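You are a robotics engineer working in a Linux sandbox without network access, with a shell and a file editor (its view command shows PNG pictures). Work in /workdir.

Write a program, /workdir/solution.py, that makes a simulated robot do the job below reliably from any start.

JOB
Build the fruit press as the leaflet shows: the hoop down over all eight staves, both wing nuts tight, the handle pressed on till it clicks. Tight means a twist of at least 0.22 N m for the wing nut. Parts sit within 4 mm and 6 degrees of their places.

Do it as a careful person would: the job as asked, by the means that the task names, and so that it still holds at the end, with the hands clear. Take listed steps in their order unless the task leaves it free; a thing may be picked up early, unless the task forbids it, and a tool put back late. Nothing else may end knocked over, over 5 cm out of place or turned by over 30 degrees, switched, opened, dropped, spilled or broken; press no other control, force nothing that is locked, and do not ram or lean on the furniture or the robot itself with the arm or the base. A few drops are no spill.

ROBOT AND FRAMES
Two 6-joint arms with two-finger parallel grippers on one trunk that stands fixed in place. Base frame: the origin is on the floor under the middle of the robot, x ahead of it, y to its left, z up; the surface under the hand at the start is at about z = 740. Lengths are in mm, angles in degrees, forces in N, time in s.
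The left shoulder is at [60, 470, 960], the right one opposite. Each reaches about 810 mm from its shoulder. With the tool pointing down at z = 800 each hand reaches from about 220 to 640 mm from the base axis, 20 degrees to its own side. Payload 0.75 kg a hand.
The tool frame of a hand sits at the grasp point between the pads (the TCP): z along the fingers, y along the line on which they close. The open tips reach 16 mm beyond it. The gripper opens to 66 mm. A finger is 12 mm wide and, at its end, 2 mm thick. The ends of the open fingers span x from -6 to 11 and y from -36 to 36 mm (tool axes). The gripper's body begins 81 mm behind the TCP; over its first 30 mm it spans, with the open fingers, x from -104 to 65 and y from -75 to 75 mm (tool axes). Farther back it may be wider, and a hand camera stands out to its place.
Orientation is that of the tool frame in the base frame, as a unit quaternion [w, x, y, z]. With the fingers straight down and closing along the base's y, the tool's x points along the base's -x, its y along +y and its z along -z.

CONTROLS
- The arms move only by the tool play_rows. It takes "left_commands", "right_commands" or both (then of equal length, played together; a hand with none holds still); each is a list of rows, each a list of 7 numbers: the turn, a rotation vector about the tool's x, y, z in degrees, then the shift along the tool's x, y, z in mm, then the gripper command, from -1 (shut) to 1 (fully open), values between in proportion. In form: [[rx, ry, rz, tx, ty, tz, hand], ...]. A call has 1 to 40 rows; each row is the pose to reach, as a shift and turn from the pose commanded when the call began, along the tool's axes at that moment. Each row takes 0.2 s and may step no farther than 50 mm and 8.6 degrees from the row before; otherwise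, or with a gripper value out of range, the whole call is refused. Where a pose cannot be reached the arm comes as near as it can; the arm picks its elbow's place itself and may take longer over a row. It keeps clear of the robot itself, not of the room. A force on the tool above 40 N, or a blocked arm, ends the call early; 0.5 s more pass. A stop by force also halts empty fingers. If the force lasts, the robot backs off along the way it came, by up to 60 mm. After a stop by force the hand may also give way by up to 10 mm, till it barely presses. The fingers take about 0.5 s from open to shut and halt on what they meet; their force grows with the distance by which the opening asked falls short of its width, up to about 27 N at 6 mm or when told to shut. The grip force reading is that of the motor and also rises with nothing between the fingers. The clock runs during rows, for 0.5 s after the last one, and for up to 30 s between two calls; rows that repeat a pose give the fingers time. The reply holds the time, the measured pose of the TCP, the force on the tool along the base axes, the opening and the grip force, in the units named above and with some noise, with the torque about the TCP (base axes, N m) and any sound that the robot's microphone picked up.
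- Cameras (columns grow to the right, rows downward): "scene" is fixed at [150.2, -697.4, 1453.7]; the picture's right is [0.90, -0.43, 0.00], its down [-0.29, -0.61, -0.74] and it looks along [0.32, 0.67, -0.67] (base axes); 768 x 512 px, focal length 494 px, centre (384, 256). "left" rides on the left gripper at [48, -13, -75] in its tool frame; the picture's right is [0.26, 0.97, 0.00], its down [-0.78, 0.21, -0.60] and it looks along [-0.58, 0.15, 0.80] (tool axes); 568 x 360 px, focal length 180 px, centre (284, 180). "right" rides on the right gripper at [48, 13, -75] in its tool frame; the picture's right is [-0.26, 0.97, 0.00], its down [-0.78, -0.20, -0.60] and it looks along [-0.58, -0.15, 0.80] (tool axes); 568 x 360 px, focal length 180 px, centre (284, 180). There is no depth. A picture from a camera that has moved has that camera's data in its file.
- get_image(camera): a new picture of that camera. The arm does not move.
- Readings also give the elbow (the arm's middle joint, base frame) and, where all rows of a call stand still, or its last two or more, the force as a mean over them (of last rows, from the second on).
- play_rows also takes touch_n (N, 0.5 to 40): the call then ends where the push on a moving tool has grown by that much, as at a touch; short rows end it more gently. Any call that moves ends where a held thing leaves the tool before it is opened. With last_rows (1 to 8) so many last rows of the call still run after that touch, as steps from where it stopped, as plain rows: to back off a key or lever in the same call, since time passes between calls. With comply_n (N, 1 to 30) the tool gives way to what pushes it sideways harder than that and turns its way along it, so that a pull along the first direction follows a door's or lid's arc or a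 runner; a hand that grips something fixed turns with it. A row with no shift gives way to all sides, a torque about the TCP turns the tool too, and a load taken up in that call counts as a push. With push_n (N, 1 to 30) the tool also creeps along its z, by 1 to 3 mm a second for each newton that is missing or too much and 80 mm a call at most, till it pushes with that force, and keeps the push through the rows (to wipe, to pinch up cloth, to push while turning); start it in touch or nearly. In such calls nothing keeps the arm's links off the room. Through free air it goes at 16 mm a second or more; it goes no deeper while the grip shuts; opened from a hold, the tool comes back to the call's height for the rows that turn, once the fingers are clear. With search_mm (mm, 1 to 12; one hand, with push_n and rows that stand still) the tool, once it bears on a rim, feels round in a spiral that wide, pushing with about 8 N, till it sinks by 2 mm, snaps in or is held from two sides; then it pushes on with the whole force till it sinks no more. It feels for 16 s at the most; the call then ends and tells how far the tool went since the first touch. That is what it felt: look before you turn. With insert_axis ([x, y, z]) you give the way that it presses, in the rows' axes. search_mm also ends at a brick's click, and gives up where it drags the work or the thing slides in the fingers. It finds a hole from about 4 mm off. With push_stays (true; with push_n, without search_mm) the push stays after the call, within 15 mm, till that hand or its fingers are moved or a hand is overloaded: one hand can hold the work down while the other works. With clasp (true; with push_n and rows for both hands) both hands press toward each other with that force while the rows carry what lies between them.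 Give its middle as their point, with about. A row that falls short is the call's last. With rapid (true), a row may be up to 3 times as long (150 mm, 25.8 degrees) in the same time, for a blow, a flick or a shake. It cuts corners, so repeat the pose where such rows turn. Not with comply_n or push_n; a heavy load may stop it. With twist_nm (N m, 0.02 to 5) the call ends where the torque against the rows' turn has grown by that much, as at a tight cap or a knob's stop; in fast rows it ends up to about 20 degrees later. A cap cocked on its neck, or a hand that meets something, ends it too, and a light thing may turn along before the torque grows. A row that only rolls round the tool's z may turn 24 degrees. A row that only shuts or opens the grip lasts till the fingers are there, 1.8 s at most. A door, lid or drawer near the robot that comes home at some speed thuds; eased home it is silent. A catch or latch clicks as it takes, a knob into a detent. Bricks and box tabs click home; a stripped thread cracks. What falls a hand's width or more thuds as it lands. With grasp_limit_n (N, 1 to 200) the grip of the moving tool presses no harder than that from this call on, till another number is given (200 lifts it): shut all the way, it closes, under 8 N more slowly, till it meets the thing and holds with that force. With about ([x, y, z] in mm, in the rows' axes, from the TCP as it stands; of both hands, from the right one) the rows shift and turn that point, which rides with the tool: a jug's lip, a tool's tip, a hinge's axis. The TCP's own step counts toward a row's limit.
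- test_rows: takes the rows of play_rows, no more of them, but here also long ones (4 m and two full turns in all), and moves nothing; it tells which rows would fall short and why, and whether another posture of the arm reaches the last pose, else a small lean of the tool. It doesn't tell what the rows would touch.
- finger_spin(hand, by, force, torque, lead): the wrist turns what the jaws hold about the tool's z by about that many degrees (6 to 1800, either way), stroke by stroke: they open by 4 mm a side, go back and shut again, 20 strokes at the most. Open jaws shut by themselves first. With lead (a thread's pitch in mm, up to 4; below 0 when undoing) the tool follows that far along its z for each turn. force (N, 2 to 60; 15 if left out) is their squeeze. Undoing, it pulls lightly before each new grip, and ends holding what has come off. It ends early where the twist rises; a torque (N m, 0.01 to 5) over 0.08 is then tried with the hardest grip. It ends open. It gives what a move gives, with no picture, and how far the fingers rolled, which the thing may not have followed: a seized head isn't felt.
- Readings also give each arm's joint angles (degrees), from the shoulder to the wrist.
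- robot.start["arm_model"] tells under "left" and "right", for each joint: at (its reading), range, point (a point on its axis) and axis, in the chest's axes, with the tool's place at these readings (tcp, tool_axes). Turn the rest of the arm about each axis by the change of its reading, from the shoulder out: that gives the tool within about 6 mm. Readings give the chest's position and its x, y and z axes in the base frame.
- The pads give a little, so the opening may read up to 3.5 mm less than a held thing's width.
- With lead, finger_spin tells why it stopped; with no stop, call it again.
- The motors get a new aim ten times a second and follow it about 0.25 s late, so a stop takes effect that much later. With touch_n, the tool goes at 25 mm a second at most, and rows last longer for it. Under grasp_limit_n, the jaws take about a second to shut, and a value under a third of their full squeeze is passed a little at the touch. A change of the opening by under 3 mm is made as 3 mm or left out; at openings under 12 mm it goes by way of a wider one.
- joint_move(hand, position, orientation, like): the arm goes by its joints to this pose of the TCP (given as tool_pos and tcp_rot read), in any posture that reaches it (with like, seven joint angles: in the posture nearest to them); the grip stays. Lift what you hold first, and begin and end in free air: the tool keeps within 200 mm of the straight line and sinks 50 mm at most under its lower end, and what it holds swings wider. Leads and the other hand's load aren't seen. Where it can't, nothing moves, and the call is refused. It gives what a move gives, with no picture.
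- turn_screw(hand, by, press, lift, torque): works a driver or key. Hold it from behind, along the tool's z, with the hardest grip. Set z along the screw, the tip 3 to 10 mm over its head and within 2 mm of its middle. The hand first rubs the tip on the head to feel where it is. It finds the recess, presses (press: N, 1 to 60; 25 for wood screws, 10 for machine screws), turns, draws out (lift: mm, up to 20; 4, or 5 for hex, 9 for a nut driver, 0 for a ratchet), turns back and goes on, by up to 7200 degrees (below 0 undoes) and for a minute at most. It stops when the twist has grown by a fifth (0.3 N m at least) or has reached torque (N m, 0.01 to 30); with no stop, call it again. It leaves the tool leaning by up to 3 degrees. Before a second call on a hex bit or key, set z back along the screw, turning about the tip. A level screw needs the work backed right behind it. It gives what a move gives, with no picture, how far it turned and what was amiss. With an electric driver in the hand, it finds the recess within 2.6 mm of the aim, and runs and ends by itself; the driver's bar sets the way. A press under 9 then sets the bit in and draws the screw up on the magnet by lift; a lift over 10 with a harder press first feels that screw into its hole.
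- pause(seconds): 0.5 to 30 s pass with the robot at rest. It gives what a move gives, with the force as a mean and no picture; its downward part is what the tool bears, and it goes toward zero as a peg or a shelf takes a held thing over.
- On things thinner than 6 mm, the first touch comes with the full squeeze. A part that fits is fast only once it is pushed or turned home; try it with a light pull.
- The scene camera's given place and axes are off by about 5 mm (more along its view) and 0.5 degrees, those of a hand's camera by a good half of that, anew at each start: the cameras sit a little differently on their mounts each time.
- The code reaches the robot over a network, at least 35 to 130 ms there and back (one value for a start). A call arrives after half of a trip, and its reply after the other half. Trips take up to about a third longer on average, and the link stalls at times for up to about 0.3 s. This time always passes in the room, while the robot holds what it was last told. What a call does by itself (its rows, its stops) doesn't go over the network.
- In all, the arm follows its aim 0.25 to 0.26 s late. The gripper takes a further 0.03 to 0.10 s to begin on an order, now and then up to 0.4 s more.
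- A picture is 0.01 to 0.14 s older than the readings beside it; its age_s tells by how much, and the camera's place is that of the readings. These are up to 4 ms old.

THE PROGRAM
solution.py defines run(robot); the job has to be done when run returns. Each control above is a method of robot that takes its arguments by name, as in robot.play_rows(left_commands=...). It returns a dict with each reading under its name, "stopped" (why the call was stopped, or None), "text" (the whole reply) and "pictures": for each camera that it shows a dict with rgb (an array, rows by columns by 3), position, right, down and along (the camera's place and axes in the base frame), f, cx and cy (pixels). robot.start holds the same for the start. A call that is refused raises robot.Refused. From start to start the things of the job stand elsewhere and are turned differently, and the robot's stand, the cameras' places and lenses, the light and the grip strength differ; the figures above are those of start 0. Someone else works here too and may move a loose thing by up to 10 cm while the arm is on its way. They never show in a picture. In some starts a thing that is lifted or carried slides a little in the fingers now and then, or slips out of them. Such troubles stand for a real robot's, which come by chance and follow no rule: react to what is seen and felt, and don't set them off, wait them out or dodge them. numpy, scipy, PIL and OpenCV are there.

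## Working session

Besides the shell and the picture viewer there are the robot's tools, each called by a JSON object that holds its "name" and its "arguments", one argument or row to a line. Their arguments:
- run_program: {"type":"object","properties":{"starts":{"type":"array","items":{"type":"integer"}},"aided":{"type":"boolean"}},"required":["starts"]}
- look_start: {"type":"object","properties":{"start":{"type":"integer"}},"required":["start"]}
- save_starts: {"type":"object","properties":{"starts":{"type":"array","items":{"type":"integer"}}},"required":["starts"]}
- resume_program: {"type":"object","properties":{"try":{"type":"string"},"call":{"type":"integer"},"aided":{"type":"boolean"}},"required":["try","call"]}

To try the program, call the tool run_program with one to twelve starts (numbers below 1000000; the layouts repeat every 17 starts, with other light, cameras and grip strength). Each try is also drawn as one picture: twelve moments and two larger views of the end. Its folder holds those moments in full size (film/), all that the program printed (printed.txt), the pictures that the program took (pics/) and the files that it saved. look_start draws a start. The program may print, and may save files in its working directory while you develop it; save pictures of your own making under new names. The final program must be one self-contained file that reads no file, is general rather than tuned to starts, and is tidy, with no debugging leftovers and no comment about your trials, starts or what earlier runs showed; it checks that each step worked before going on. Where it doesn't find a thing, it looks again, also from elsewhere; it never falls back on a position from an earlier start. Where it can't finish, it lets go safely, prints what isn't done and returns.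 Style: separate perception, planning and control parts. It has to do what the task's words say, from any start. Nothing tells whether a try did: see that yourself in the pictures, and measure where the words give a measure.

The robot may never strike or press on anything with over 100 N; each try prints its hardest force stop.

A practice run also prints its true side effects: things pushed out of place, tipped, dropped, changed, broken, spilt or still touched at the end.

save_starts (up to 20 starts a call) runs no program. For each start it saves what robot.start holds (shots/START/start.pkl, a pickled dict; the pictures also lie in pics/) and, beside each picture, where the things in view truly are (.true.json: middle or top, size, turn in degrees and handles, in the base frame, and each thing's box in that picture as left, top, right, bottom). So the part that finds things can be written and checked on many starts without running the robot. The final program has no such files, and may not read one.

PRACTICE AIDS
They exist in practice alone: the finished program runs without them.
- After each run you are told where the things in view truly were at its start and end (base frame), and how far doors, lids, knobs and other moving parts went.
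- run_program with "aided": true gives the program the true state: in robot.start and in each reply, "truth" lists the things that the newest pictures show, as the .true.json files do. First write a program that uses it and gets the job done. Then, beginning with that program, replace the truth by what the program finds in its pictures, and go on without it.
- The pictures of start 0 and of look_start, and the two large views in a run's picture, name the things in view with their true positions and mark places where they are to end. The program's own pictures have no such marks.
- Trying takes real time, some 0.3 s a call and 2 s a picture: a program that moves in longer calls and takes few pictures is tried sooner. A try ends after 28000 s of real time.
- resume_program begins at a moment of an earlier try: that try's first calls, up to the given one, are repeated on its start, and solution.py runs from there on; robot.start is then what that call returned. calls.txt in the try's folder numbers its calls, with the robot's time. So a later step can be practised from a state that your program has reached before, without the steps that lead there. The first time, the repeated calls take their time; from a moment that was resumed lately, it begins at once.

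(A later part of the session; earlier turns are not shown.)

```bash
cd /workdir && cat src/f_plan.py
```

```text
# =============================================================================
# Planning: clearances, grasps, routes, and where to draw the foot
# =============================================================================

TRAVEL_MARGIN, STOP_COST = 22.0, 5.0
STATION = (360.0, 0.0, 90.0)
STAND = np.array([(x, y, z) for x in (150, 185) for y in range(-600, 601, 15) for z in (745, 765, 785)], float)


def cloud_of(things):
    return np.vstack([STAND] + [apply(thing.place, thing.shape.cloud) for thing in things])


def arm_clearance(hand, joints, solid, cloud, limit):
    forearm = elbow_of(hand, joints) @ rot_y(joints[2] - CRANK)
    return min(solid.clearance(forward(hand, joints), cloud, limit), FOREARM_SOLID.clearance(forearm, cloud, limit))


def posture_cost(hand, tools):
    """How awkward the worst of these poses is for the arm; infinite if one is out of reach."""
    reach = max(stretch(hand, tool) for tool in tools)
    if reach > FULL_REACH - 3:
        return np.inf
    joints = np.array([inverse(hand, tool) for tool in tools])
    if not all(allowed(row + way * 1.5) for row in joints for way in (-1, 1)):
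        return np.inf
    strains = [(reach - 555) / 25, (40 - joints[:, 4].min()) / 12, (np.abs(joints[:, 5]).max() - 130) / 30,
               np.abs(joints[:, 3]).max() / 70, (joints[:, 1].max() - 62) / 3, angle_between(tools[0][:3, 2], -UP) / 60]
    return (np.maximum(strains, 0) ** 2).sum()


class Berth:
    """A pose in which a thing may be left, on a base or on the table.  The base guides it from the height of entry."""

    def __init__(self, base, local, entry=0.0, cost=0.0):
        self.base, self.local, self.entry, self.cost = base, local, entry, cost
        self.lift = max(30.0, entry + 20)

    @property
    def place(self):
        return self.base.place @ self.local if self.base else self.local

    def holds(self, thing):
        return thing.seat is self.base and norm(apply(self.place, thing.shape.centre) - thing.centre) < 12


def berths(kind, base, local, entry=0.0, cost=0.0):
    return [Berth(base, local @ same, entry, cost) for same in kind.symmetry]


def pockets(foot):
    return [berths(KINDS["stave"], foot, rot_z(-90) @ same @ shift(0, POCKET_RADIUS, FLOOR_Z), WALL_TOP - FLOOR_Z)
            for same in turns(8)]


def slots(rack):
    return [berths(KINDS["stave"], rack, shift(x, y, 11.5), 14.5) for x, y in RACK_SLOTS]


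def all_holds(kind):
    return {(hand, grasp): grasp.cost for hand in HANDS for grasp in kind.grasps}


def nearest_hand(point):
    return min(HANDS, key=lambda hand: norm(point - SHOULDER[hand]))


class Stance:
    """The hand at a berth, to take or leave a thing there: whether it fits, and how wide it may open."""

    def __init__(self, hand, grasp, berth, taking):
        self.hand, self.grasp, self.berth, self.place = hand, grasp, berth, berth.place
        self.tilt, self.cost, self.opening = UPRIGHT if taking or grasp.tilt is None else grasp.tilt, np.inf, None
        if self.tilt is not UPRIGHT and (berth.base or self.place[2, 2] < 0.99):
            return
        self.tool = self.place @ self.tilt @ (grasp.approach if taking else grasp.tool)
        if self.tool[2, 2] < -0.4 and stretch(hand, self.tool) < FULL_REACH:
            self.tools = [self.tool, shift(z=berth.lift) @ self.tool, self.tool @ shift(z=-25), self.tool @ shift(z=-55)]
            self.cost = berth.cost + posture_cost(hand, self.tools)

    def check(self, around, own):
        """Adds the cost of tight room, among the things around and at the part itself."""
        whole = np.vstack([around, apply(self.place @ self.tilt, own)])
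        joints = [inverse(self.hand, tool) for tool in self.tools]
        shut = gripper_solid(self.hand, round(self.grasp.width))
        carried = arm_clearance(self.hand, joints[1], shut, around, 8)
        best = np.inf
        for spare in (36, 24) if self.grasp.skew else (24, 16, 10, 7):
            opening = min(round(self.grasp.width) + spare, 66)
            solid = gripper_solid(self.hand, opening)
            room = min([carried] + [arm_clearance(self.hand, joints[k], solid, whole, 8) for k in (0, 2, 3)])
            cost = ((8 - room) / 3) ** 2 if room > 1.0 else np.inf
            if cost < best:
                best, self.opening = cost, opening
            if room >= 8 or carried <= 1.0:
                break
        self.cost += best
        return self


def cheapest(stances, around, own, bound=np.inf):
    """The cheapest of the stances that the hand has room for; None if there is none under the bound."""
    best, patience = None, 6
    for stance in sorted(stances, key=lambda stance: stance.cost):
        patience -= best is not None
        if stance.cost >= bound or patience < 0:
            break
        if stance.check(around, own).cost < bound:
            best, bound = stance, stance.cost
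    return best


class Errand:
    """The ways to leave a thing at any of some berths: the best stance for each hand and grasp."""

    def __init__(self, kind, targets, around, holds):
        self.kind, self.around, self.ends = kind, around, []
        for (hand, grasp), cost in holds.items():
            end = cheapest([Stance(hand, grasp, berth, False) for berth in targets], around, kind.shape.cloud)
            if end:
                end.cost += cost
                self.ends.append(end)
        self.ends.sort(key=lambda end: end.cost)

    def transfer(self, origins):
        """The cost and the two stances of the best way from one of these berths."""
        best = np.inf, None, None
        for end in self.ends:
            start = cheapest([Stance(end.hand, end.grasp, berth, True) for berth in origins],
                             self.around, self.kind.shape.cloud, best[0] - end.cost)
            if start:
                best = start.cost + end.cost, start, end
        return best


def plan_transfer(thing, targets, stops, others, last_holds, holds, content):
    """The first transfer on the best way to one of the targets; it is the only one if that costs less than content.

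    stops gives berths at which the thing may change hands or grasps, in groups that differ only by its symmetry.
    """
    here = inv(thing.seat.place) @ thing.place if thing.seat else thing.place
    around, origins = cloud_of(others), berths(thing.kind, thing.seat, here, thing.entry)
    errand = Errand(thing.kind, targets, around, last_holds)
    best = errand.transfer(origins)
    for _ in range(2):
        if best[0] < content:
            break
        onward = [(group, errand.transfer(group)[0]) for group in stops()]
        errand = Errand(thing.kind, [Berth(berth.base, berth.local, berth.entry, cost + STOP_COST)
                                     for group, cost in onward if cost < best[0] for berth in group], around, holds)
        best, content = min(best, errand.transfer(origins), key=lambda way: way[0]), 3 * content
    return best


def sweep(first, second, step=1.5):
    count = int(np.abs((second - first) * (1, 1, 1, 0.6, 0.6, 0.4)).max() / step) + 1
    return [first + (second - first) * (k + 1) / count for k in range(count)]


def postures_near(hand, joints, count):
    """Postures by which an arm may get away from this one: none, the plain ones, or so many chance ones."""
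    if count != 1:
        return joints + np.random.default_rng(0).normal((0, -12, 5, 0, 0, 0), (8, 10, 15, 12, 15, 15), (count, 6))
    tool = forward(hand, joints)
    moves = [shift(z=50) @ tool, shift(z=100) @ tool, tool @ shift(z=-70)]
    moves += [shift(*side[:2, 0] * 30, 20) @ tool for side in turns(8)]
    straight = [inverse(hand, moved) for moved in moves if reachable(hand, moved)]
    return straight + [np.clip(posture + (0, -angle, 0, 0, angle, 0), *(JOINT_RANGE + (1, -1)).T)
                       for posture in [joints] + straight[:3] for angle in (9, 18, 30)]


def plan_route(hand, start, goal, solid, cloud, widening):
    """Postures from start to goal that keep clear of the cloud, the more so the farther from the ends; or None."""
    ends = [(forward(hand, joints)[:3, 3], arm_clearance(hand, joints, solid, cloud, TRAVEL_MARGIN))
            for joints in (start, goal)]

    def clear(joints):
        point = forward(hand, joints)[:3, 3]
        margin = min([TRAVEL_MARGIN] + [room - 3 + widening * max(0, norm(point - end) - 25) for end, room in ends])
        return arm_clearance(hand, joints, solid, cloud, TRAVEL_MARGIN + 1) >= margin

    @functools.cache
    def free(first, second):
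        steps = sweep(nodes[first], nodes[second])
        return all(clear(joints) for joints in steps[len(steps) // 2::6] + steps)

    nodes = [start, goal]
    for count in (0, 1, 150):
        nodes += [joints for end in (start, goal) for joints in postures_near(hand, end, count)
                  if allowed(joints) and joints[2] > CRANK + 15 and clear(joints)]
        lengths = norm((np.array(nodes)[:, None] - nodes) * (1, 1, 1, 0.4, 0.4, 0.2), axis=-1) + 2
        for _ in range(400):
            before, route = dijkstra(lengths, indices=1, return_predecessors=True)[1], [0]
            while before[route[-1]] >= 0:
                route.append(before[route[-1]])
            shut = next((leg for leg in zip(route, route[1:]) if not free(*sorted(leg))), None)
            if len(route) == 1:
                break
            if not shut:
                return [nodes[k] for k in route[1:]]
            lengths[shut] = lengths[shut[::-1]] = 0
    return None


def handy_places(thing, hand, others, front, rest, keep_out=np.zeros((0, 2))):
    """Free places on the table from which a hand can take a thing with ease, each as a group of berths."""
    spots = np.array([(x, y) for x in range(290, 561, 15) for y in range(-555, 511, 15)], float)
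    size = norm((apply(rest, thing.shape.vertices) - apply(rest, thing.shape.centre))[:, :2], axis=1).max()
    room = distance_map(np.vstack([cloud_of(others)[:, :2], keep_out]))[cells_of(spots)] - size
    reach = norm(spots - SHOULDER[hand][:2], axis=1)
    cost = ((np.maximum(70 - room, 0) / 20) ** 2 + (np.maximum(np.abs(reach - 420) - 70, 0) / 35) ** 2
            + norm(spots - thing.centre[:2], axis=1) / 300 + (np.maximum(np.abs(spots[:, 1]) - 450, 0) / 70) ** 2)
    cost[(room < 20) | (reach > 600) | (spots[:, 0] - size < max(front + 25, 255))] = np.inf
    groups = []
    for _ in range(7):
        spot, least = spots[cost.argmin()], cost.min()
        for yaw in (0, 35, -35, 70, -70)[:1 if len(thing.kind.symmetry) > 4 else 5] if np.isfinite(least) else ():
            place = on_table(*spot, heading(spot - SHOULDER[hand][:2]) - 90 + yaw) @ rest
            place = shift(*(spot - apply(place, thing.shape.centre)[:2])) @ place
            groups.append(berths(thing.kind, None, place, 0, least + (yaw / 35) ** 2))
        cost[norm(spots - spot, axis=1) < 70] = np.inf
    return groups


def parked(hand):
    return outward(hand, (235, -SENSE[hand] * 440, 1090))


def overlooking(point, target, roll=0.0):
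    """The tool at a point, turned so that the target lies in the clear part of its camera's picture."""
    sight = np.asarray(target, float) - point
    lean = min(angle_between(sight, -UP) - 18, 35)
    return shift(*point) @ rot_z(heading(sight)) @ rot_y(-lean) @ POINTING_DOWN @ rot_z(roll)


def survey_poses(hand):
    """Poses high over the table from which a hand's camera sees all of its half and the middle."""
    mirror = np.array([1, -SENSE[hand], 1])
    return [overlooking(point * mirror, (*target, TABLE_Z + 30) * mirror, roll) for point, target, roll in (
        ((300, 430, 1060), (450, 430), 0), ((420, 330, 1050), (660, 330), 0), ((480, 270, 1050), (500, -40), 25),
        ((300, 330, 1060), (480, 0), 0), ((330, 110, 1050), (520, -60), -30), ((290, 20, 1000), (500, -40), 20))]


def lookouts(hand, spot, cloud):
    """Poses from which a hand's camera sees a spot from near by, each from another side."""
    for side in (0, 55, -55):
        frame = shift(*spot) @ rot_z(heading(SHOULDER[hand] - spot) + side)
        for distance, height in sorted(itertools.product((70, 130, 200, 280), (130, 190, 260, 330)), key=norm):
            tool = overlooking(apply(frame, (distance, 0, height)), spot)
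            if tool[0, 3] > 220 and posture_cost(hand, [tool]) < 5 and arm_clearance(
                    hand, inverse(hand, tool), gripper_solid(hand, 66), cloud, 40) > 30:
                yield tool
                break


FOOTPRINT = np.array([(0, 0, 86), (100, 0, 20), (-100, 0, 20), (0, 102, 14), (0, -102, 14),
                      *[(x, y, 16) for x in (-70, 70) for y in (-70, 70)]], float)
GRID_CORNER, GRID_SIZE, GRID_STEP = np.array([100.0, -700.0]), (200, 350), 4.0


def cells_of(points):
    cells = np.round((points[..., :2] - GRID_CORNER) / GRID_STEP).astype(int)
    return np.clip(cells[..., 0], 0, GRID_SIZE[0] - 1), np.clip(cells[..., 1], 0, GRID_SIZE[1] - 1)


def distance_map(points):
    """How far each spot of the table is from the nearest of the points, seen from above."""
    free = np.ones(GRID_SIZE, np.uint8)
    free[cells_of(points)] = 0
    return cv2.distanceTransform(free, cv2.DIST_L2, 5) * GRID_STEP


def planar(place):
    return np.array([place[0, 3], place[1, 3], heading(place[:2, 0])])


def spots_on_foot(states, local):
    """Where points of the foot lie for each of its states (x, y, yaw)."""
    spots = (states[..., :1] + 1j * states[..., 1:2]
             + np.exp(1j * np.radians(states[..., 2:])) * (local[:, 0] + 1j * local[:, 1]))
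    return np.stack([spots.real, spots.imag], -1)


def foot_room(states, distances):
    return (distances[cells_of(spots_on_foot(states, FOOTPRINT))] - FOOTPRINT[:, 2]).min(-1)


def swept(states):
    """Points round all that the foot covers in these states, with some room to spare."""
    edge = np.vstack([circle(radius + 8, 0, 24)[:, :2] + (x, y) for x, y, radius in FOOTPRINT] + [(0, 0)])
    return spots_on_foot(np.array(states), edge).reshape(-1, 2)


def softly(excess):
    return np.where(excess < 1.5, excess ** 2, 3 * excess - 2.25)


def station_cost(states, stave_hand, front):
    """How badly the foot stands for the work: both posts have to be in reach from straight above."""
    overhang = np.maximum(front + 26 - spots_on_foot(states, FOOTPRINT[-4:])[..., 0].min(-1), 0)
    posts = spots_on_foot(states, np.array([(POST_X, 0), (-POST_X, 0)]))
    post_reach = np.minimum(*[norm(posts - SHOULDER[hand][:2], axis=-1) for hand in HANDS])
    cost = softly(np.maximum(post_reach - 520, 0) / 12).sum(-1) + (np.maximum(355 - states[..., 0], 0) / 8) ** 2
    for hand in HANDS:
        cost += softly(np.maximum(norm(states[..., :2] - SHOULDER[hand][:2], axis=-1) - 555, 0) / 25)
    toward = SHOULDER[stave_hand][:2] - states[..., :2]
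    askew = wrap(np.degrees(np.arctan2(toward[..., 1], toward[..., 0])) - states[..., 2], 180)
    return cost + (np.maximum(np.abs(askew) - 10, 0) / 25) ** 2 + (overhang / 3) ** 2


def drawn(states, angles, ways, count):
    """The foot's states, 10 mm apart, as its rim is pinched at these angles and drawn these ways."""
    path = [states + 0.0 * np.stack([angles + ways] * 3, -1)]
    for _ in range(count):
        radial = np.radians(path[-1][..., 2] + angles)
        spin = 10 * np.sin(np.radians(ways) - radial) * RIM_RADIUS / (RIM_RADIUS ** 2 + 100.0 ** 2)
        path.append(path[-1] + np.stack([10 * np.cos(np.radians(ways)) + spin * RIM_RADIUS * np.sin(radial),
                                         10 * np.sin(np.radians(ways)) - spin * RIM_RADIUS * np.cos(radial),
                                         np.degrees(spin)], -1))
    return np.stack(path, -2)


def best_rim_stance(foot, hand, angle, around):
    """The best pinch on the foot's rim at this angle; one that is skew to the rim slips more easily."""
    stances = []
    for skew, yaw in itertools.product((0, 7, 14, 21), (90, -90)):
        for grasp in pinch("rim", (0, 0, 0), yaw, 6, 5, range(-30, 31, 10), (skew / 6) ** 2, best=0):
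            grasp.tool = grasp.approach = rot_z(angle) @ shift(RIM_RADIUS, 0, RIM_TOP - 4) @ rot_y(skew) @ grasp.tool
            stances.append(Stance(hand, grasp, Berth(None, foot.place, 0, grasp.cost), True))
    return cheapest(stances, around, foot.shape.cloud)


def has_room(stance, place, around, margin):
    tool = place @ stance.grasp.tool
    return reachable(stance.hand, shift(z=40) @ tool) and reachable(stance.hand, tool) and arm_clearance(
        stance.hand, inverse(stance.hand, tool), gripper_solid(stance.hand, stance.opening), around, 20) > margin


def too_soft(hand, paths, angles, ways):
    """Where a pull runs too far across the line to the shoulder: an arm is soft that way, the more so far out."""
    radial = np.radians(paths[..., 2] + angles[..., None])
    offsets = paths[..., 0] + 1j * paths[..., 1] + RIM_RADIUS * np.exp(1j * radial) - complex(*SHOULDER[hand][:2])
    across = np.abs(np.sin(np.angle(offsets) - np.radians(ways)[:, None]))
    return np.maximum.accumulate(across > (410 / np.abs(offsets)) ** 2, -1)


def plan_draw(foot, fixed, loose, stave_hand, front):
    """The best next pull on the foot: its stance, the states on the way, and the things that lie in it; or None."""
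    angles, ways = np.arange(0, 360, 10.0), np.arange(0, 360, 4.0)
    fixed = cloud_of(fixed)
    paths = drawn(planar(foot.place), angles[:, None], ways, 30)
    cost = station_cost(paths, stave_hand, front)
    cost[cost > cost[0, 0, 0] - 1.5] = np.inf
    cost += 0.03 * np.arange(31)
    room = foot_room(paths, distance_map(fixed))
    cost[np.minimum.accumulate(room, -1) < min(25, room[0, 0, 0] - 2)] = np.inf
    touched = {}
    for thing in loose:
        room = foot_room(paths, distance_map(apply(thing.place, thing.shape.cloud)))
        touched[thing] = np.minimum.accumulate(room, -1) < min(22, room[0, 0, 0] - 2)
        cost += touched[thing] * {"nut": 0.3, "disc": 0.3}.get(thing.name, 4.0)
    cost = np.array([np.where(too_soft(hand, paths, angles[:, None], ways), np.inf, cost) for hand in HANDS])
    stances = {}
    while np.isfinite(cost.min()):
        side, row, way, count = np.unravel_index(cost.argmin(), cost.shape)
        if (side, row) not in stances:
            stance = stances[side, row] = best_rim_stance(foot, HANDS[side], angles[row], fixed)
            cost[side, row] += 0.6 * max(stance.cost - 5, 0) if stance else np.inf
            continue
        stance, path = stances[side, row], paths[row, way, :count + 1]
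        cramped = [k for k, state in enumerate(path) if not has_room(stance, on_table(*state), fixed, 10)]
        if not cramped:
            return stance, path, [thing for thing in touched if touched[thing][row, way, count]]
        cost[side, row, np.arange(way - 2, way + 3) % len(ways), cramped[0]:] = np.inf
    return None
```

```bash
cd /workdir && cat src/h_control.py
```

```text
# =============================================================================
# Control: the arms, the grippers and the cameras
# =============================================================================

class Trouble(Exception):
    """A step did not go as it should."""


class Stopped(Trouble):
    """A move ended early."""


class Unfinished(Exception):
    """The job cannot be carried on."""


class OutOfReach(Unfinished):
    """No hand can bring a thing where it should go."""


def tool_of(reply, hand):
    w, x, y, z = reply[hand + "_tcp_rot"]
    return pose(Rotation.from_quat([x, y, z, w]).as_matrix(), reply[hand + "_tool_pos"])


def true_tool(hand, joints, errors):
    """Where the tool is at these readings, given the errors of the joints, the stand and the tool."""
    return shift(*errors[6:9]) @ forward(hand, joints + errors[:6]) @ shift(*errors[9:])


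def lag_of(joints, way):
    """How far the aims lead the joints by weight and friction when these move up (1) or down (-1)."""
    load = 0.0025 * (1.2 * UPPER_ARM * math.sin(math.radians(joints[1] + CRANK))
                     + 0.7 * FOREARM * math.sin(math.radians(joints[1] + joints[2])))
    return np.array([0, -0.3 - load, -0.35, 0, -0.15, 0]) + way * np.array([0.12, 0.85 * max(load - 0.3, 0.1), 0.25, 0, 0, 0.1])


class Arm:
    """One arm.  Poses are true ones, as far as the errors of its readings are known."""

    def __init__(self, robot, hand):
        self.robot, self.hand = robot, hand
        self.errors, self.trim, self.way = np.zeros(12), np.zeros(6), np.zeros(6)
        self.read(robot.start)
        self.aim = self.wanted = self.joints
        self.opening, self.load, self.adrift = 66.0, None, False
        self.grasp = self.gripped = self.held = self.mount = self.given_mount = None

    @property
    def tool(self):
        return true_tool(self.hand, self.joints, self.errors)

    @property
    def rolled(self):
        """The aim of the last joint, counted about the tool's z."""
        return SENSE[self.hand] * self.aim[5]

    @property
    def touching(self):
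        return self.force[2] > 7.5

    @property
    def gave_way(self):
        """Whether the arm is far from its aim and yet does not strain toward it: the robot has dropped the aim."""
        lag = norm((forward(self.hand, self.aim - lag_of(self.aim, 0)) - forward(self.hand, self.joints))[:3, 3])
        return lag > 35 and norm(self.force) < 0.2 * (lag - 15)

    def joints_for(self, tool):
        return inverse(self.hand, shift(*-self.errors[6:9]) @ tool @ shift(*-self.errors[9:])) - self.errors[:6]

    def lead_for(self, force):
        """How far the aims have to lead the joints for the fingertips to push with this force."""
        return jacobian(self.hand, self.joints, FINGERTIP)[:3].T @ force / STIFFNESS

    def read(self, reply):
        self.reply, self.joints = reply, inverse(self.hand, tool_of(reply, self.hand))
        self.gap = max(reply[self.hand + "_finger_gap"], 0.0)
        self.force = np.array(reply[self.hand + "_contact_force"])
        self.torque = reply[self.hand + "_wrist_torque"][2]

    def call(self, name, **arguments):
        try:
            self.read(getattr(self.robot, name)(**arguments))
        except self.robot.Refused as refusal:
            raise Trouble(f"{name} was refused: {refusal}") from refusal
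        return self.reply

    def jump(self, joints):
        """Goes to a posture by the robot's own joint move, after which its aim is known exactly."""
        tool = forward(self.hand, joints)
        x, y, z, w = Rotation.from_matrix(tool[:3, :3]).as_quat().tolist()
        self.call("joint_move", hand=self.hand, position=tool[:3, 3].tolist(), orientation=[w, x, y, z],
                  like=list(self.reply[self.hand + "_joint angles"]))
        self.aim, self.wanted, self.trim, self.adrift = joints, self.joints, np.zeros(6), False

    def play(self, aims, **options):
        """Runs through the aims, one a row."""
        while aims:
            start, rows = inv(forward(self.hand, self.aim)), []
            for aim in aims[:40]:
                change = twist(start @ forward(self.hand, aim))
                if rows and norm(change[3:]) > 172:
                    break
                rows.append([*change[3:].tolist(), *change[:3].tolist(), self.opening / 33.0 - 1])
            reply = self.call("play_rows", **{self.hand + "_commands": rows}, **options)
            self.aim, aims = aims[len(rows) - 1], aims[len(rows):]
            if reply["stopped"] or "out of reach" in reply["text"] or self.gave_way:
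                self.aim, self.wanted, self.trim, self.adrift = self.joints, self.joints, np.zeros(6), True
                raise Stopped(reply["stopped"] or "the arm fell short of a pose")

    def follow(self, postures, stride=36.0, **options):
        """Runs through the postures on straight lines of the joints."""
        aims, last = [], self.aim
        for posture in np.clip(postures, *AIM_RANGE.T):
            for count in itertools.count(1):
                leg = [last + (posture - last) * k / count for k in range(count + 1)]
                tools = [forward(self.hand, joints) for joints in leg]
                steps = np.array([twist(inv(a) @ b) for a, b in zip(tools, tools[1:])])
                if norm(steps[:, :3], axis=1).max() < stride and norm(steps[:, 3:], axis=1).max() < 8.2:
                    break
            aims, last = aims + leg[1:], posture
        self.play(aims, **options)

    def glide(self, postures):
        """Runs through postures at speed."""
        self.trim = 0.5 * self.trim
        legs = zip([self.joints] + postures, postures)
        self.follow([end + self.trim + lag_of(end, np.sign(end - start)) for start, end in legs])
        self.way = np.sign(postures[-1] - ([self.joints] + postures)[-2])
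        self.wanted = postures[-1]
        self.trim += 0.4 * (self.wanted - self.joints)

    def step(self, target, gain=0.6, stride=12.0, **options):
        """Goes straight to a pose; the aim leads by the joints' friction and by what they have lagged so far."""
        start = true_tool(self.hand, self.wanted, self.errors)
        count = int(norm(target[:3, 3] - start[:3, 3]) / 25) + 1
        line = [self.joints_for(between(start, target, k / count)) for k in range(count + 1)]
        way = np.where(np.abs(line[-1] - self.joints) > 0.12, np.sign(line[-1] - self.joints), self.way)
        line = line if (way != self.way)[:3].any() and norm(target[:3, 3] - start[:3, 3]) > 6 else line[1:]
        self.follow([joints + self.trim + lag_of(joints, way) for joints in line], stride, **options)
        self.wanted, self.way = line[-1], way
        self.trim = np.clip(self.trim + gain * (self.wanted - self.joints), -MOST_TRIM, MOST_TRIM)

    def haul(self, target, force):
        """Goes slowly to a pose against a force.  The aim must not lead too far, or the arm counts as blocked."""
        inward = unit((SHOULDER[self.hand] - target[:3, 3]) * (1, 1, 0))
        across = np.cross(UP, inward) * (force @ np.cross(UP, inward))
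        self.wanted = self.joints_for(target)
        for share in np.linspace(0, 1, 11):
            aim = self.wanted + self.lead_for(force - share * across) + lag_of(self.wanted, np.array([0, 1, 0, 0, 0, 0]))
            if norm((forward(self.hand, aim) - forward(self.hand, self.joints))[:3, 3]) < MOST_LAG:
                break
        self.follow([aim], stride=5)

    def miss(self, target, points=(FINGERTIP,)):
        """How far the worst of some points of the tool is from its place."""
        return max(apply(self.tool, points) - apply(target, points), key=norm)

    def settle(self, target, points=(FINGERTIP,), across=1.0, upward=2.0, tries=5):
        """Steps to a pose till some points of the tool are as near to their places as asked, or it touches."""
        for _ in range(tries):
            self.step(target)
            miss = self.miss(target, points)
            if self.touching or norm(miss[:2]) < across and abs(miss[2]) < upward:
                break
        if norm(miss) > 18:
            self.adrift = True
            raise Trouble("the hand does not get to its place")

    def probe(self, start, target):
        """Goes from one pose to another by small steps, or till it touches."""
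        count = int(norm((target - start)[:3, 3]) / 3.6) + 1
        for k in range(count):
            self.step(between(start, target, (k + 1) / count), gain=0.5)
            if self.touching:
                break

    def ease(self):
        """Aims where the arm is, so that it neither creeps nor presses."""
        self.wanted, self.trim, self.way = self.joints, np.zeros(6), np.zeros(6)
        self.follow([self.joints + lag_of(self.joints, self.way)])

    def grip(self, opening, **options):
        self.opening = float(np.clip(opening, 0, 66))
        self.play([self.aim] * 2, **options)
        return self.gap

    def roll(self, angle, stride, **options):
        """Turns the last joint alone."""
        count = math.ceil(abs(angle - self.rolled) / stride)
        self.play([np.r_[self.aim[:5], last] for last in np.linspace(self.aim[5], SENSE[self.hand] * angle, count + 1)[1:]],
                  **options)
        self.wanted = np.r_[self.wanted[:5], self.aim[5]]

    def lift(self, height):
        tool = self.tool
        for step in (8, 18):
            self.step(shift(z=step) @ tool, stride=6)
        self.settle(shift(z=height) @ tool, across=8, upward=5, tries=3)

    def lower(self, tool, depth, points):
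        """Goes down from a pose till it is that much lower, or firmly meets something."""
        target, stalls = shift(z=-depth) @ tool, 0
        self.probe(tool, target)
        while self.miss(target, points)[2] > 2.0 and stalls < 2 and self.force[2] < 13:
            before = self.miss(target, points)[2]
            self.step(target, gain=0.5)
            stalls += before - self.miss(target, points)[2] < 0.7

    def release(self, opening):
        """Opens the fingers and draws them straight back."""
        self.ease()
        self.grip(opening)
        self.load, tool = None, self.tool
        self.step(tool @ shift(z=-22))
        self.step(tool @ shift(z=-55), stride=30)

    def withdraw(self):
        """Gets a little clear of the work: upward with a load, backward without."""
        self.ease()
        for length in (40, 20):
            tool = shift(z=length) @ self.tool if self.load else self.tool @ shift(z=-length)
            if reachable(self.hand, tool):
                self.step(tool)
                break
        self.regain()

    def regain(self):
        """After a stop the robot's aim is known only roughly; in free air this makes it exact again."""
        if self.adrift:
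            self.jump(self.joints + lag_of(self.joints, 0))

    def look(self):
        picture = self.robot.get_image(camera=self.hand)["pictures"][self.hand]
        self.joints = inverse(self.hand, camera_of(picture) @ inv(self.given_mount))
        view = View(picture, self.tool @ self.mount, self.tool, self.gap)
        view.hand, view.joints = self.hand, self.joints
        return view

    def find_mount(self):
        """Finds where the camera truly sits, from the fingers in its first picture."""
        view, tool = View(self.robot.start["pictures"][self.hand]), tool_of(self.robot.start, self.hand)
        self.given_mount = inv(tool) @ view.camera
        fit = Fit([view], jaws_shape(self.gap), tool, spread(tool, (2.5, 2.5, 4), 0.3, view.camera),
                  blurs=(10, 7, 5, 3, 2, 1, 1))
        self.mount = inv(fit.place) @ view.camera
        return fit.support


STIFFNESS = np.array([1.35, 3.5, 2.8, 0.6, 0.8, 0.3])
AIM_RANGE = np.array([[-70, 110], [-75, 69.7], [CRANK + 6, 170], [-130, 130], [5, 125.5], [-174, 174]])
MOST_LAG = 74.0
MOST_TRIM = np.array([1.2, 2.2, 2.2, 2.5, 2.0, 2.0])
```

```bash
cd /workdir && cat src/i_hands.py
```

```text
class Hands:
    """Takes and leaves things with either arm, and keeps track of where they are."""

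    def __init__(self, robot):
        self.arms = {hand: Arm(robot, hand) for hand in HANDS}
        self.things, self.front = [], 270.0

    def all(self, name):
        return [thing for thing in self.things if thing.name == name]

    def others(self, *things):
        return [item for item in self.things if item not in things]

    def riders(self, thing):
        """All that sits on a thing."""
        return [rider for item in self.things if item.seat is thing for rider in [item, *self.riders(item)]]

    def relocate(self, thing, place, doubt):
        change = place @ inv(thing.place)
        for item in [thing, *self.riders(thing)]:
            item.place = change @ item.place
        thing.doubt = doubt

    def observe(self, view, thing, arm, **doubts):
        """Corrects a thing's place from a view, if that shows it."""
        fit = track(view, thing, nearby(thing, self.others(arm.load)), **doubts)
        shown = fit.support > 0.4 and fit.seen > 25
        if shown:
            self.relocate(thing, fit.place, 1.5)
        return shown

    def park(self, arm):
        if norm(twist(inv(arm.tool) @ parked(arm.hand))) > 40:
            self.go(arm, parked(arm.hand))

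    def travel(self, arm, target):
        self.park(self.arms[other(arm.hand)])
        self.go(arm, target)

    def go(self, arm, target):
        blocks = gripper_blocks(arm.hand, arm.gap if arm.load else arm.opening)
        if arm.load:
            blocks += [(placed(arm.held, block), 0.0) for block in arm.load.shape.boxes]
        start, goal, cloud = inverse(arm.hand, arm.tool), inverse(arm.hand, target), cloud_of(self.others(arm.load))
        for widening in (0.12, 0.04, 0.0):
            route = plan_route(arm.hand, start, goal, Solid(blocks), cloud, widening)
            if route:
                return arm.glide([arm.joints_for(forward(arm.hand, joints)) for joints in route])
        raise Trouble("there is no clear way")

    def views_from(self, hand, tools):
        for tool in tools:
            self.travel(self.arms[hand], tool)
            yield self.arms[hand].look()

    def survey(self):
        return [view for hand in HANDS for view in self.views_from(hand, survey_poses(hand))]

    def views_round(self, hand, spot):
        return self.views_from(hand, lookouts(hand, spot, cloud_of(self.others(self.arms[hand].load))))

    def search(self, kind, known, spot, views):
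        """Looks for a part near a spot, then all over the table."""
        for hand in sorted(HANDS, key=lambda hand: norm(spot - SHOULDER[hand])):
            views += self.views_round(hand, spot)
            found = views and find(kind, views, known)
            if found:
                return found
        found = find(kind, views + self.survey(), known)
        if not found:
            raise Unfinished(f"the {kind.name} is nowhere to be seen")
        return found

    def refind(self, thing):
        spot = np.array([*thing.centre[:2], TABLE_Z + 0.6 * thing.shape.vertices[:, 2].max()])
        found = self.search(thing.kind, self.others(thing, *self.riders(thing)), spot, [])
        same = min(thing.kind.symmetry, key=lambda same: norm(turn_of(inv(found.place @ same) @ thing.place)))
        self.relocate(thing, found.place @ same, 5.0)
        thing.rest, thing.seat, thing.entry, thing.lost = found.rest @ same, None, 0.0, False

    def grasp(self, thing, stance):
        """Goes to a thing, looks at it from near by, and shuts the fingers on it."""
        arm, grasp = self.arms[stance.hand], stance.grasp
        same = min(thing.kind.symmetry, key=lambda same: norm(turn_of(inv(thing.place @ same) @ stance.place)))
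        thing.place, thing.rest = thing.place @ same, thing.rest @ same
        arm.opening = stance.opening
        self.travel(arm, thing.place @ grasp.approach @ shift(z=-55))
        for back in (55, 25):
            if back < 55:
                arm.settle(thing.place @ grasp.approach @ shift(z=-back), across=2.5, upward=5, tries=2)
            view = arm.look()
            if thing.seat:
                self.observe(view, thing.seat, arm)
            thing.lost = not self.observe(view, thing, arm)
            if thing.lost:
                raise Trouble(f"the {thing.name} is not where it was")
        arm.settle(thing.place @ grasp.approach @ shift(z=-10), across=2.0, upward=4, tries=3)
        arm.settle(thing.place @ grasp.approach, across=1.5, upward=1.5)
        arm.ease()
        if not -4.5 < arm.grip(0) - grasp.width < 4:
            thing.doubt = 8.0
            arm.release(stance.opening)
            raise Trouble(f"the fingers did not get the {thing.name}")
        arm.load, arm.grasp, arm.held = thing, grasp, inv(grasp.tool) if grasp.skew else inv(arm.tool) @ thing.place

    def take(self, thing, stance):
        self.grasp(thing, stance)
        thing.seat, thing.entry = None, 0.0
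        self.arms[stance.hand].lift(stance.berth.lift)

    def sight(self, arm, base):
        """Looks at the held thing and at the base that it is to go on."""
        view = arm.look()
        fit = track_held(view, arm.load, arm.grasp, arm.held)
        if fit.support > 0.4:
            arm.held = inv(view.tool) @ fit.place
        view.hide([(arm.load.shape, view.tool @ arm.held)], 2)
        return base is None or self.observe(view, base, arm)

    def enter(self, arm, berth):
        """Lowers the held thing till the base guides it, or tries again a little to one side."""
        lip = (0, 0, BAR_LOW if arm.load.name == "head" else 0)

        def tool_at(height):
            return shift(*nudge, height) @ berth.place @ inv(arm.held)

        for nudge in ((0, 0), (0, 0), (1.2, 0), (-1.2, 0), (0, 1.2), (0, -1.2)):
            arm.settle(tool_at(berth.entry + 8), apply(arm.held, lip), across=1.5, upward=3, tries=4)
            self.sight(arm, berth.base)
            arm.settle(tool_at(berth.entry + 4), apply(arm.held, lip), across=0.9, upward=2.5, tries=4)
            arm.lower(tool_at(berth.entry + 4), min(berth.entry + 4, 10), apply(arm.held, lip))
            if not berth.entry:
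                return
            self.sight(arm, berth.base)
            if (apply(arm.tool @ arm.held, lip) - apply(berth.place, lip))[2] < berth.entry - 2:
                return
            arm.ease()
        raise Trouble(f"the {arm.load.name} does not go in")

    def leave(self, stance):
        """Sets the held thing down at a berth, and lets go."""
        arm, berth = self.arms[stance.hand], stance.berth
        thing = arm.load
        self.travel(arm, shift(z=berth.lift) @ berth.place @ inv(arm.held))
        self.sight(arm, berth.base)
        self.enter(arm, berth)
        if berth.entry > 6:
            arm.step(shift(z=-3) @ berth.place @ inv(arm.held), gain=0, stride=4)
        thing.put(berth.place, berth.base, berth.entry)
        arm.release(stance.opening)
        self.check(arm, thing)

    def check(self, arm, thing):
        """Makes sure by sight that a thing sits where it was left."""
        for view in itertools.chain([arm.look()], self.views_round(arm.hand, thing.centre)):
            if thing.seat:
                self.observe(view, thing.seat, arm)
            else:
                thing.doubt = 4.0
            fit = track(view, thing, nearby(thing, self.things), shifts=2.5, turns=2.0)
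            if fit.support > 0.4 and not thing.seat:
                return self.relocate(thing, fit.place, 2.0)
            if fit.support > 0.4 and sits_alike(thing, fit.place):
                return None
        thing.lost = True
        raise Trouble(f"the {thing.name} does not sit as it should")

    def stops(self, thing):
        """Berths at which a thing may wait on its way, in groups."""
        if thing.name == "stave":
            free = [group for group in pockets(*self.all("foot")) + slots(*self.all("rack"))
                    if not any(group[0].holds(stave) for stave in self.all("stave"))]
            return free
        return [group for hand in HANDS for rest in thing.kind.rests
                for group in handy_places(thing, hand, self.others(thing), self.front, rest)]

    def bring(self, thing, targets, last_holds=None):
        """Brings a thing to one of some berths, by way of stops where no one grasp serves both ends."""
        holds = all_holds(thing.kind)
        last_holds, content = last_holds or holds, 14.0
        for _ in range(10):
            _, start, end = plan_transfer(thing, targets, lambda: self.stops(thing), self.others(thing),
                                          last_holds, holds, content)
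            if not start:
                raise OutOfReach(f"the {thing.name} cannot be brought to its place")
            try:
                self.take(thing, start)
                self.leave(end)
                if end.berth in targets:
                    return
                content += 15
            except Trouble as trouble:
                print(f"Trying again: {trouble}.")
                for costs in (holds, last_holds) * (not thing.lost):
                    for hand, grasp in costs:
                        costs[hand, grasp] += (hand == start.hand) * ((grasp is start.grasp) + (grasp.name == start.grasp.name))
                self.recover()
        raise Unfinished(f"the {thing.name} could not be put in its place")

    def set_down(self, arm):
        """Frees a hand by leaving its thing at the nearest stop."""
        thing = arm.load
        thing.place = arm.tool @ arm.held
        errand = Errand(thing.kind, sum(self.stops(thing), []), cloud_of(self.others(thing)), {(arm.hand, arm.grasp): 0})
        if not errand.ends:
            raise Unfinished(f"there is no place for the {thing.name}")
        self.leave(errand.ends[0])

    def recover(self):
        """After trouble: empties the hands, draws them back, and finds what is lost."""
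        for _ in range(3):
            try:
                for arm in self.arms.values():
                    if arm.load and arm.gap < arm.grasp.width - 6:
                        arm.load.place, arm.load.lost, arm.load = arm.tool @ arm.held, True, None
                    if norm(arm.tool[:3, 3] - parked(arm.hand)[:3, 3]) > 40:
                        arm.withdraw()
                    if arm.load:
                        self.set_down(arm)
                for thing in self.things:
                    if thing.lost:
                        self.refind(thing)
                return
            except Trouble as trouble:
                print(f"Trying again: {trouble}.")
        raise Unfinished("the hands could not be freed")

    def draw(self, foot, stance, path):
        """Draws the foot by its rim toward the end of a path, as far as it and the hand have room."""
        arm, around = self.arms[stance.hand], cloud_of(self.others(foot))
        distances = distance_map(around)
        self.grasp(foot, stance)
        end = apply(on_table(*path[-1]) @ stance.grasp.tool, FINGERTIP)
        end[2] = apply(arm.tool, FINGERTIP)[2]
        course, pull, stalls = unit(end - apply(arm.tool, FINGERTIP)), 10.0, 0
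        least_room = min(foot_room(planar(foot.place), distances) - 4, 10)
        while stalls < 5 and foot_room(planar(foot.place), distances) > least_room:
            here, tool = apply(arm.tool, FINGERTIP), foot.levelled() @ stance.grasp.tool
            way, length = unit((end - here) * (1, 1, 0)), min((end - here) @ course, 15)
            tool = shift(*np.r_[(here + way * length)[:2], end[2]] - apply(tool, FINGERTIP)) @ tool
            if length < 4 or not has_room(stance, tool @ inv(stance.grasp.tool), around, 2):
                break
            try:
                arm.haul(tool, pull * way - np.clip(1.5 * (here[2] - end[2]), 0, 5) * UP)
            except Stopped:
                stalls = 5
            advance = (apply(arm.tool, FINGERTIP) - here) @ way
            pull += min(0.3 * (0.6 * length - advance), 35 - norm(arm.force))
            stalls += advance < 2
            self.relocate(foot, arm.tool @ arm.held, 3.0)
            self.observe(arm.look(), foot, arm, turns=2.0)
            arm.held = inv(arm.tool) @ foot.place
        arm.load = None
        arm.haul(arm.tool, np.zeros(3))
        arm.release(stance.opening)
        self.check(arm, foot)

    def straddle(self, arm, nut):
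        """Turns the open hand back, then sets the half-shut fingers on either side of the nut's wings."""
        arm.grip(66)
        arm.roll(-75, 22)
        fit = track_spun(arm.look(), nut)
        nut.lost = fit.support < 0.4
        if nut.lost:
            raise Trouble("the nut is not on its post")
        nut.place = fit.place
        askew = wrap(heading((inv(arm.tool) @ nut.place)[:2, 0]), 180)
        if abs(askew) > 30:
            arm.roll(arm.rolled + askew, 22)
        level = swing(arm.tool[:3, 2], -UP) @ pose(arm.tool[:3, :3])
        arm.settle(shift(*nut.place[:3, 3] + 24.5 * UP) @ level, (0, 0, 16), across=2, upward=2, tries=6)
        arm.grip(23)

    def screw(self, arm, nut, head):
        """Runs a nut down onto the bar in half turns and tightens it."""
        frictions = []
        for _ in range(24):
            self.straddle(arm, nut)
            try:
                arm.roll(150, 5.7, twist_nm=0.12)
                frictions.append(arm.torque)
                continue
            except Stopped:
                tight = np.median(frictions or [0.1]) + TIGHT
            while arm.torque < tight and arm.rolled < 165:
                arm.roll(arm.rolled + 2.5, 2.5)
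            done = arm.torque >= tight
            arm.roll(arm.rolled - 14, 3.5)
            if done:
                arm.grip(66)
                nut.place = track_spun(arm.look(), nut).place
                arm.withdraw()
                if nut.place[2, 3] > head.place[2, 3] + BAR_TOP + 4:
                    raise Trouble("the nut is stuck above the bar")
                return
        raise Trouble("the nut does not come tight")


TIGHT = 0.33
```

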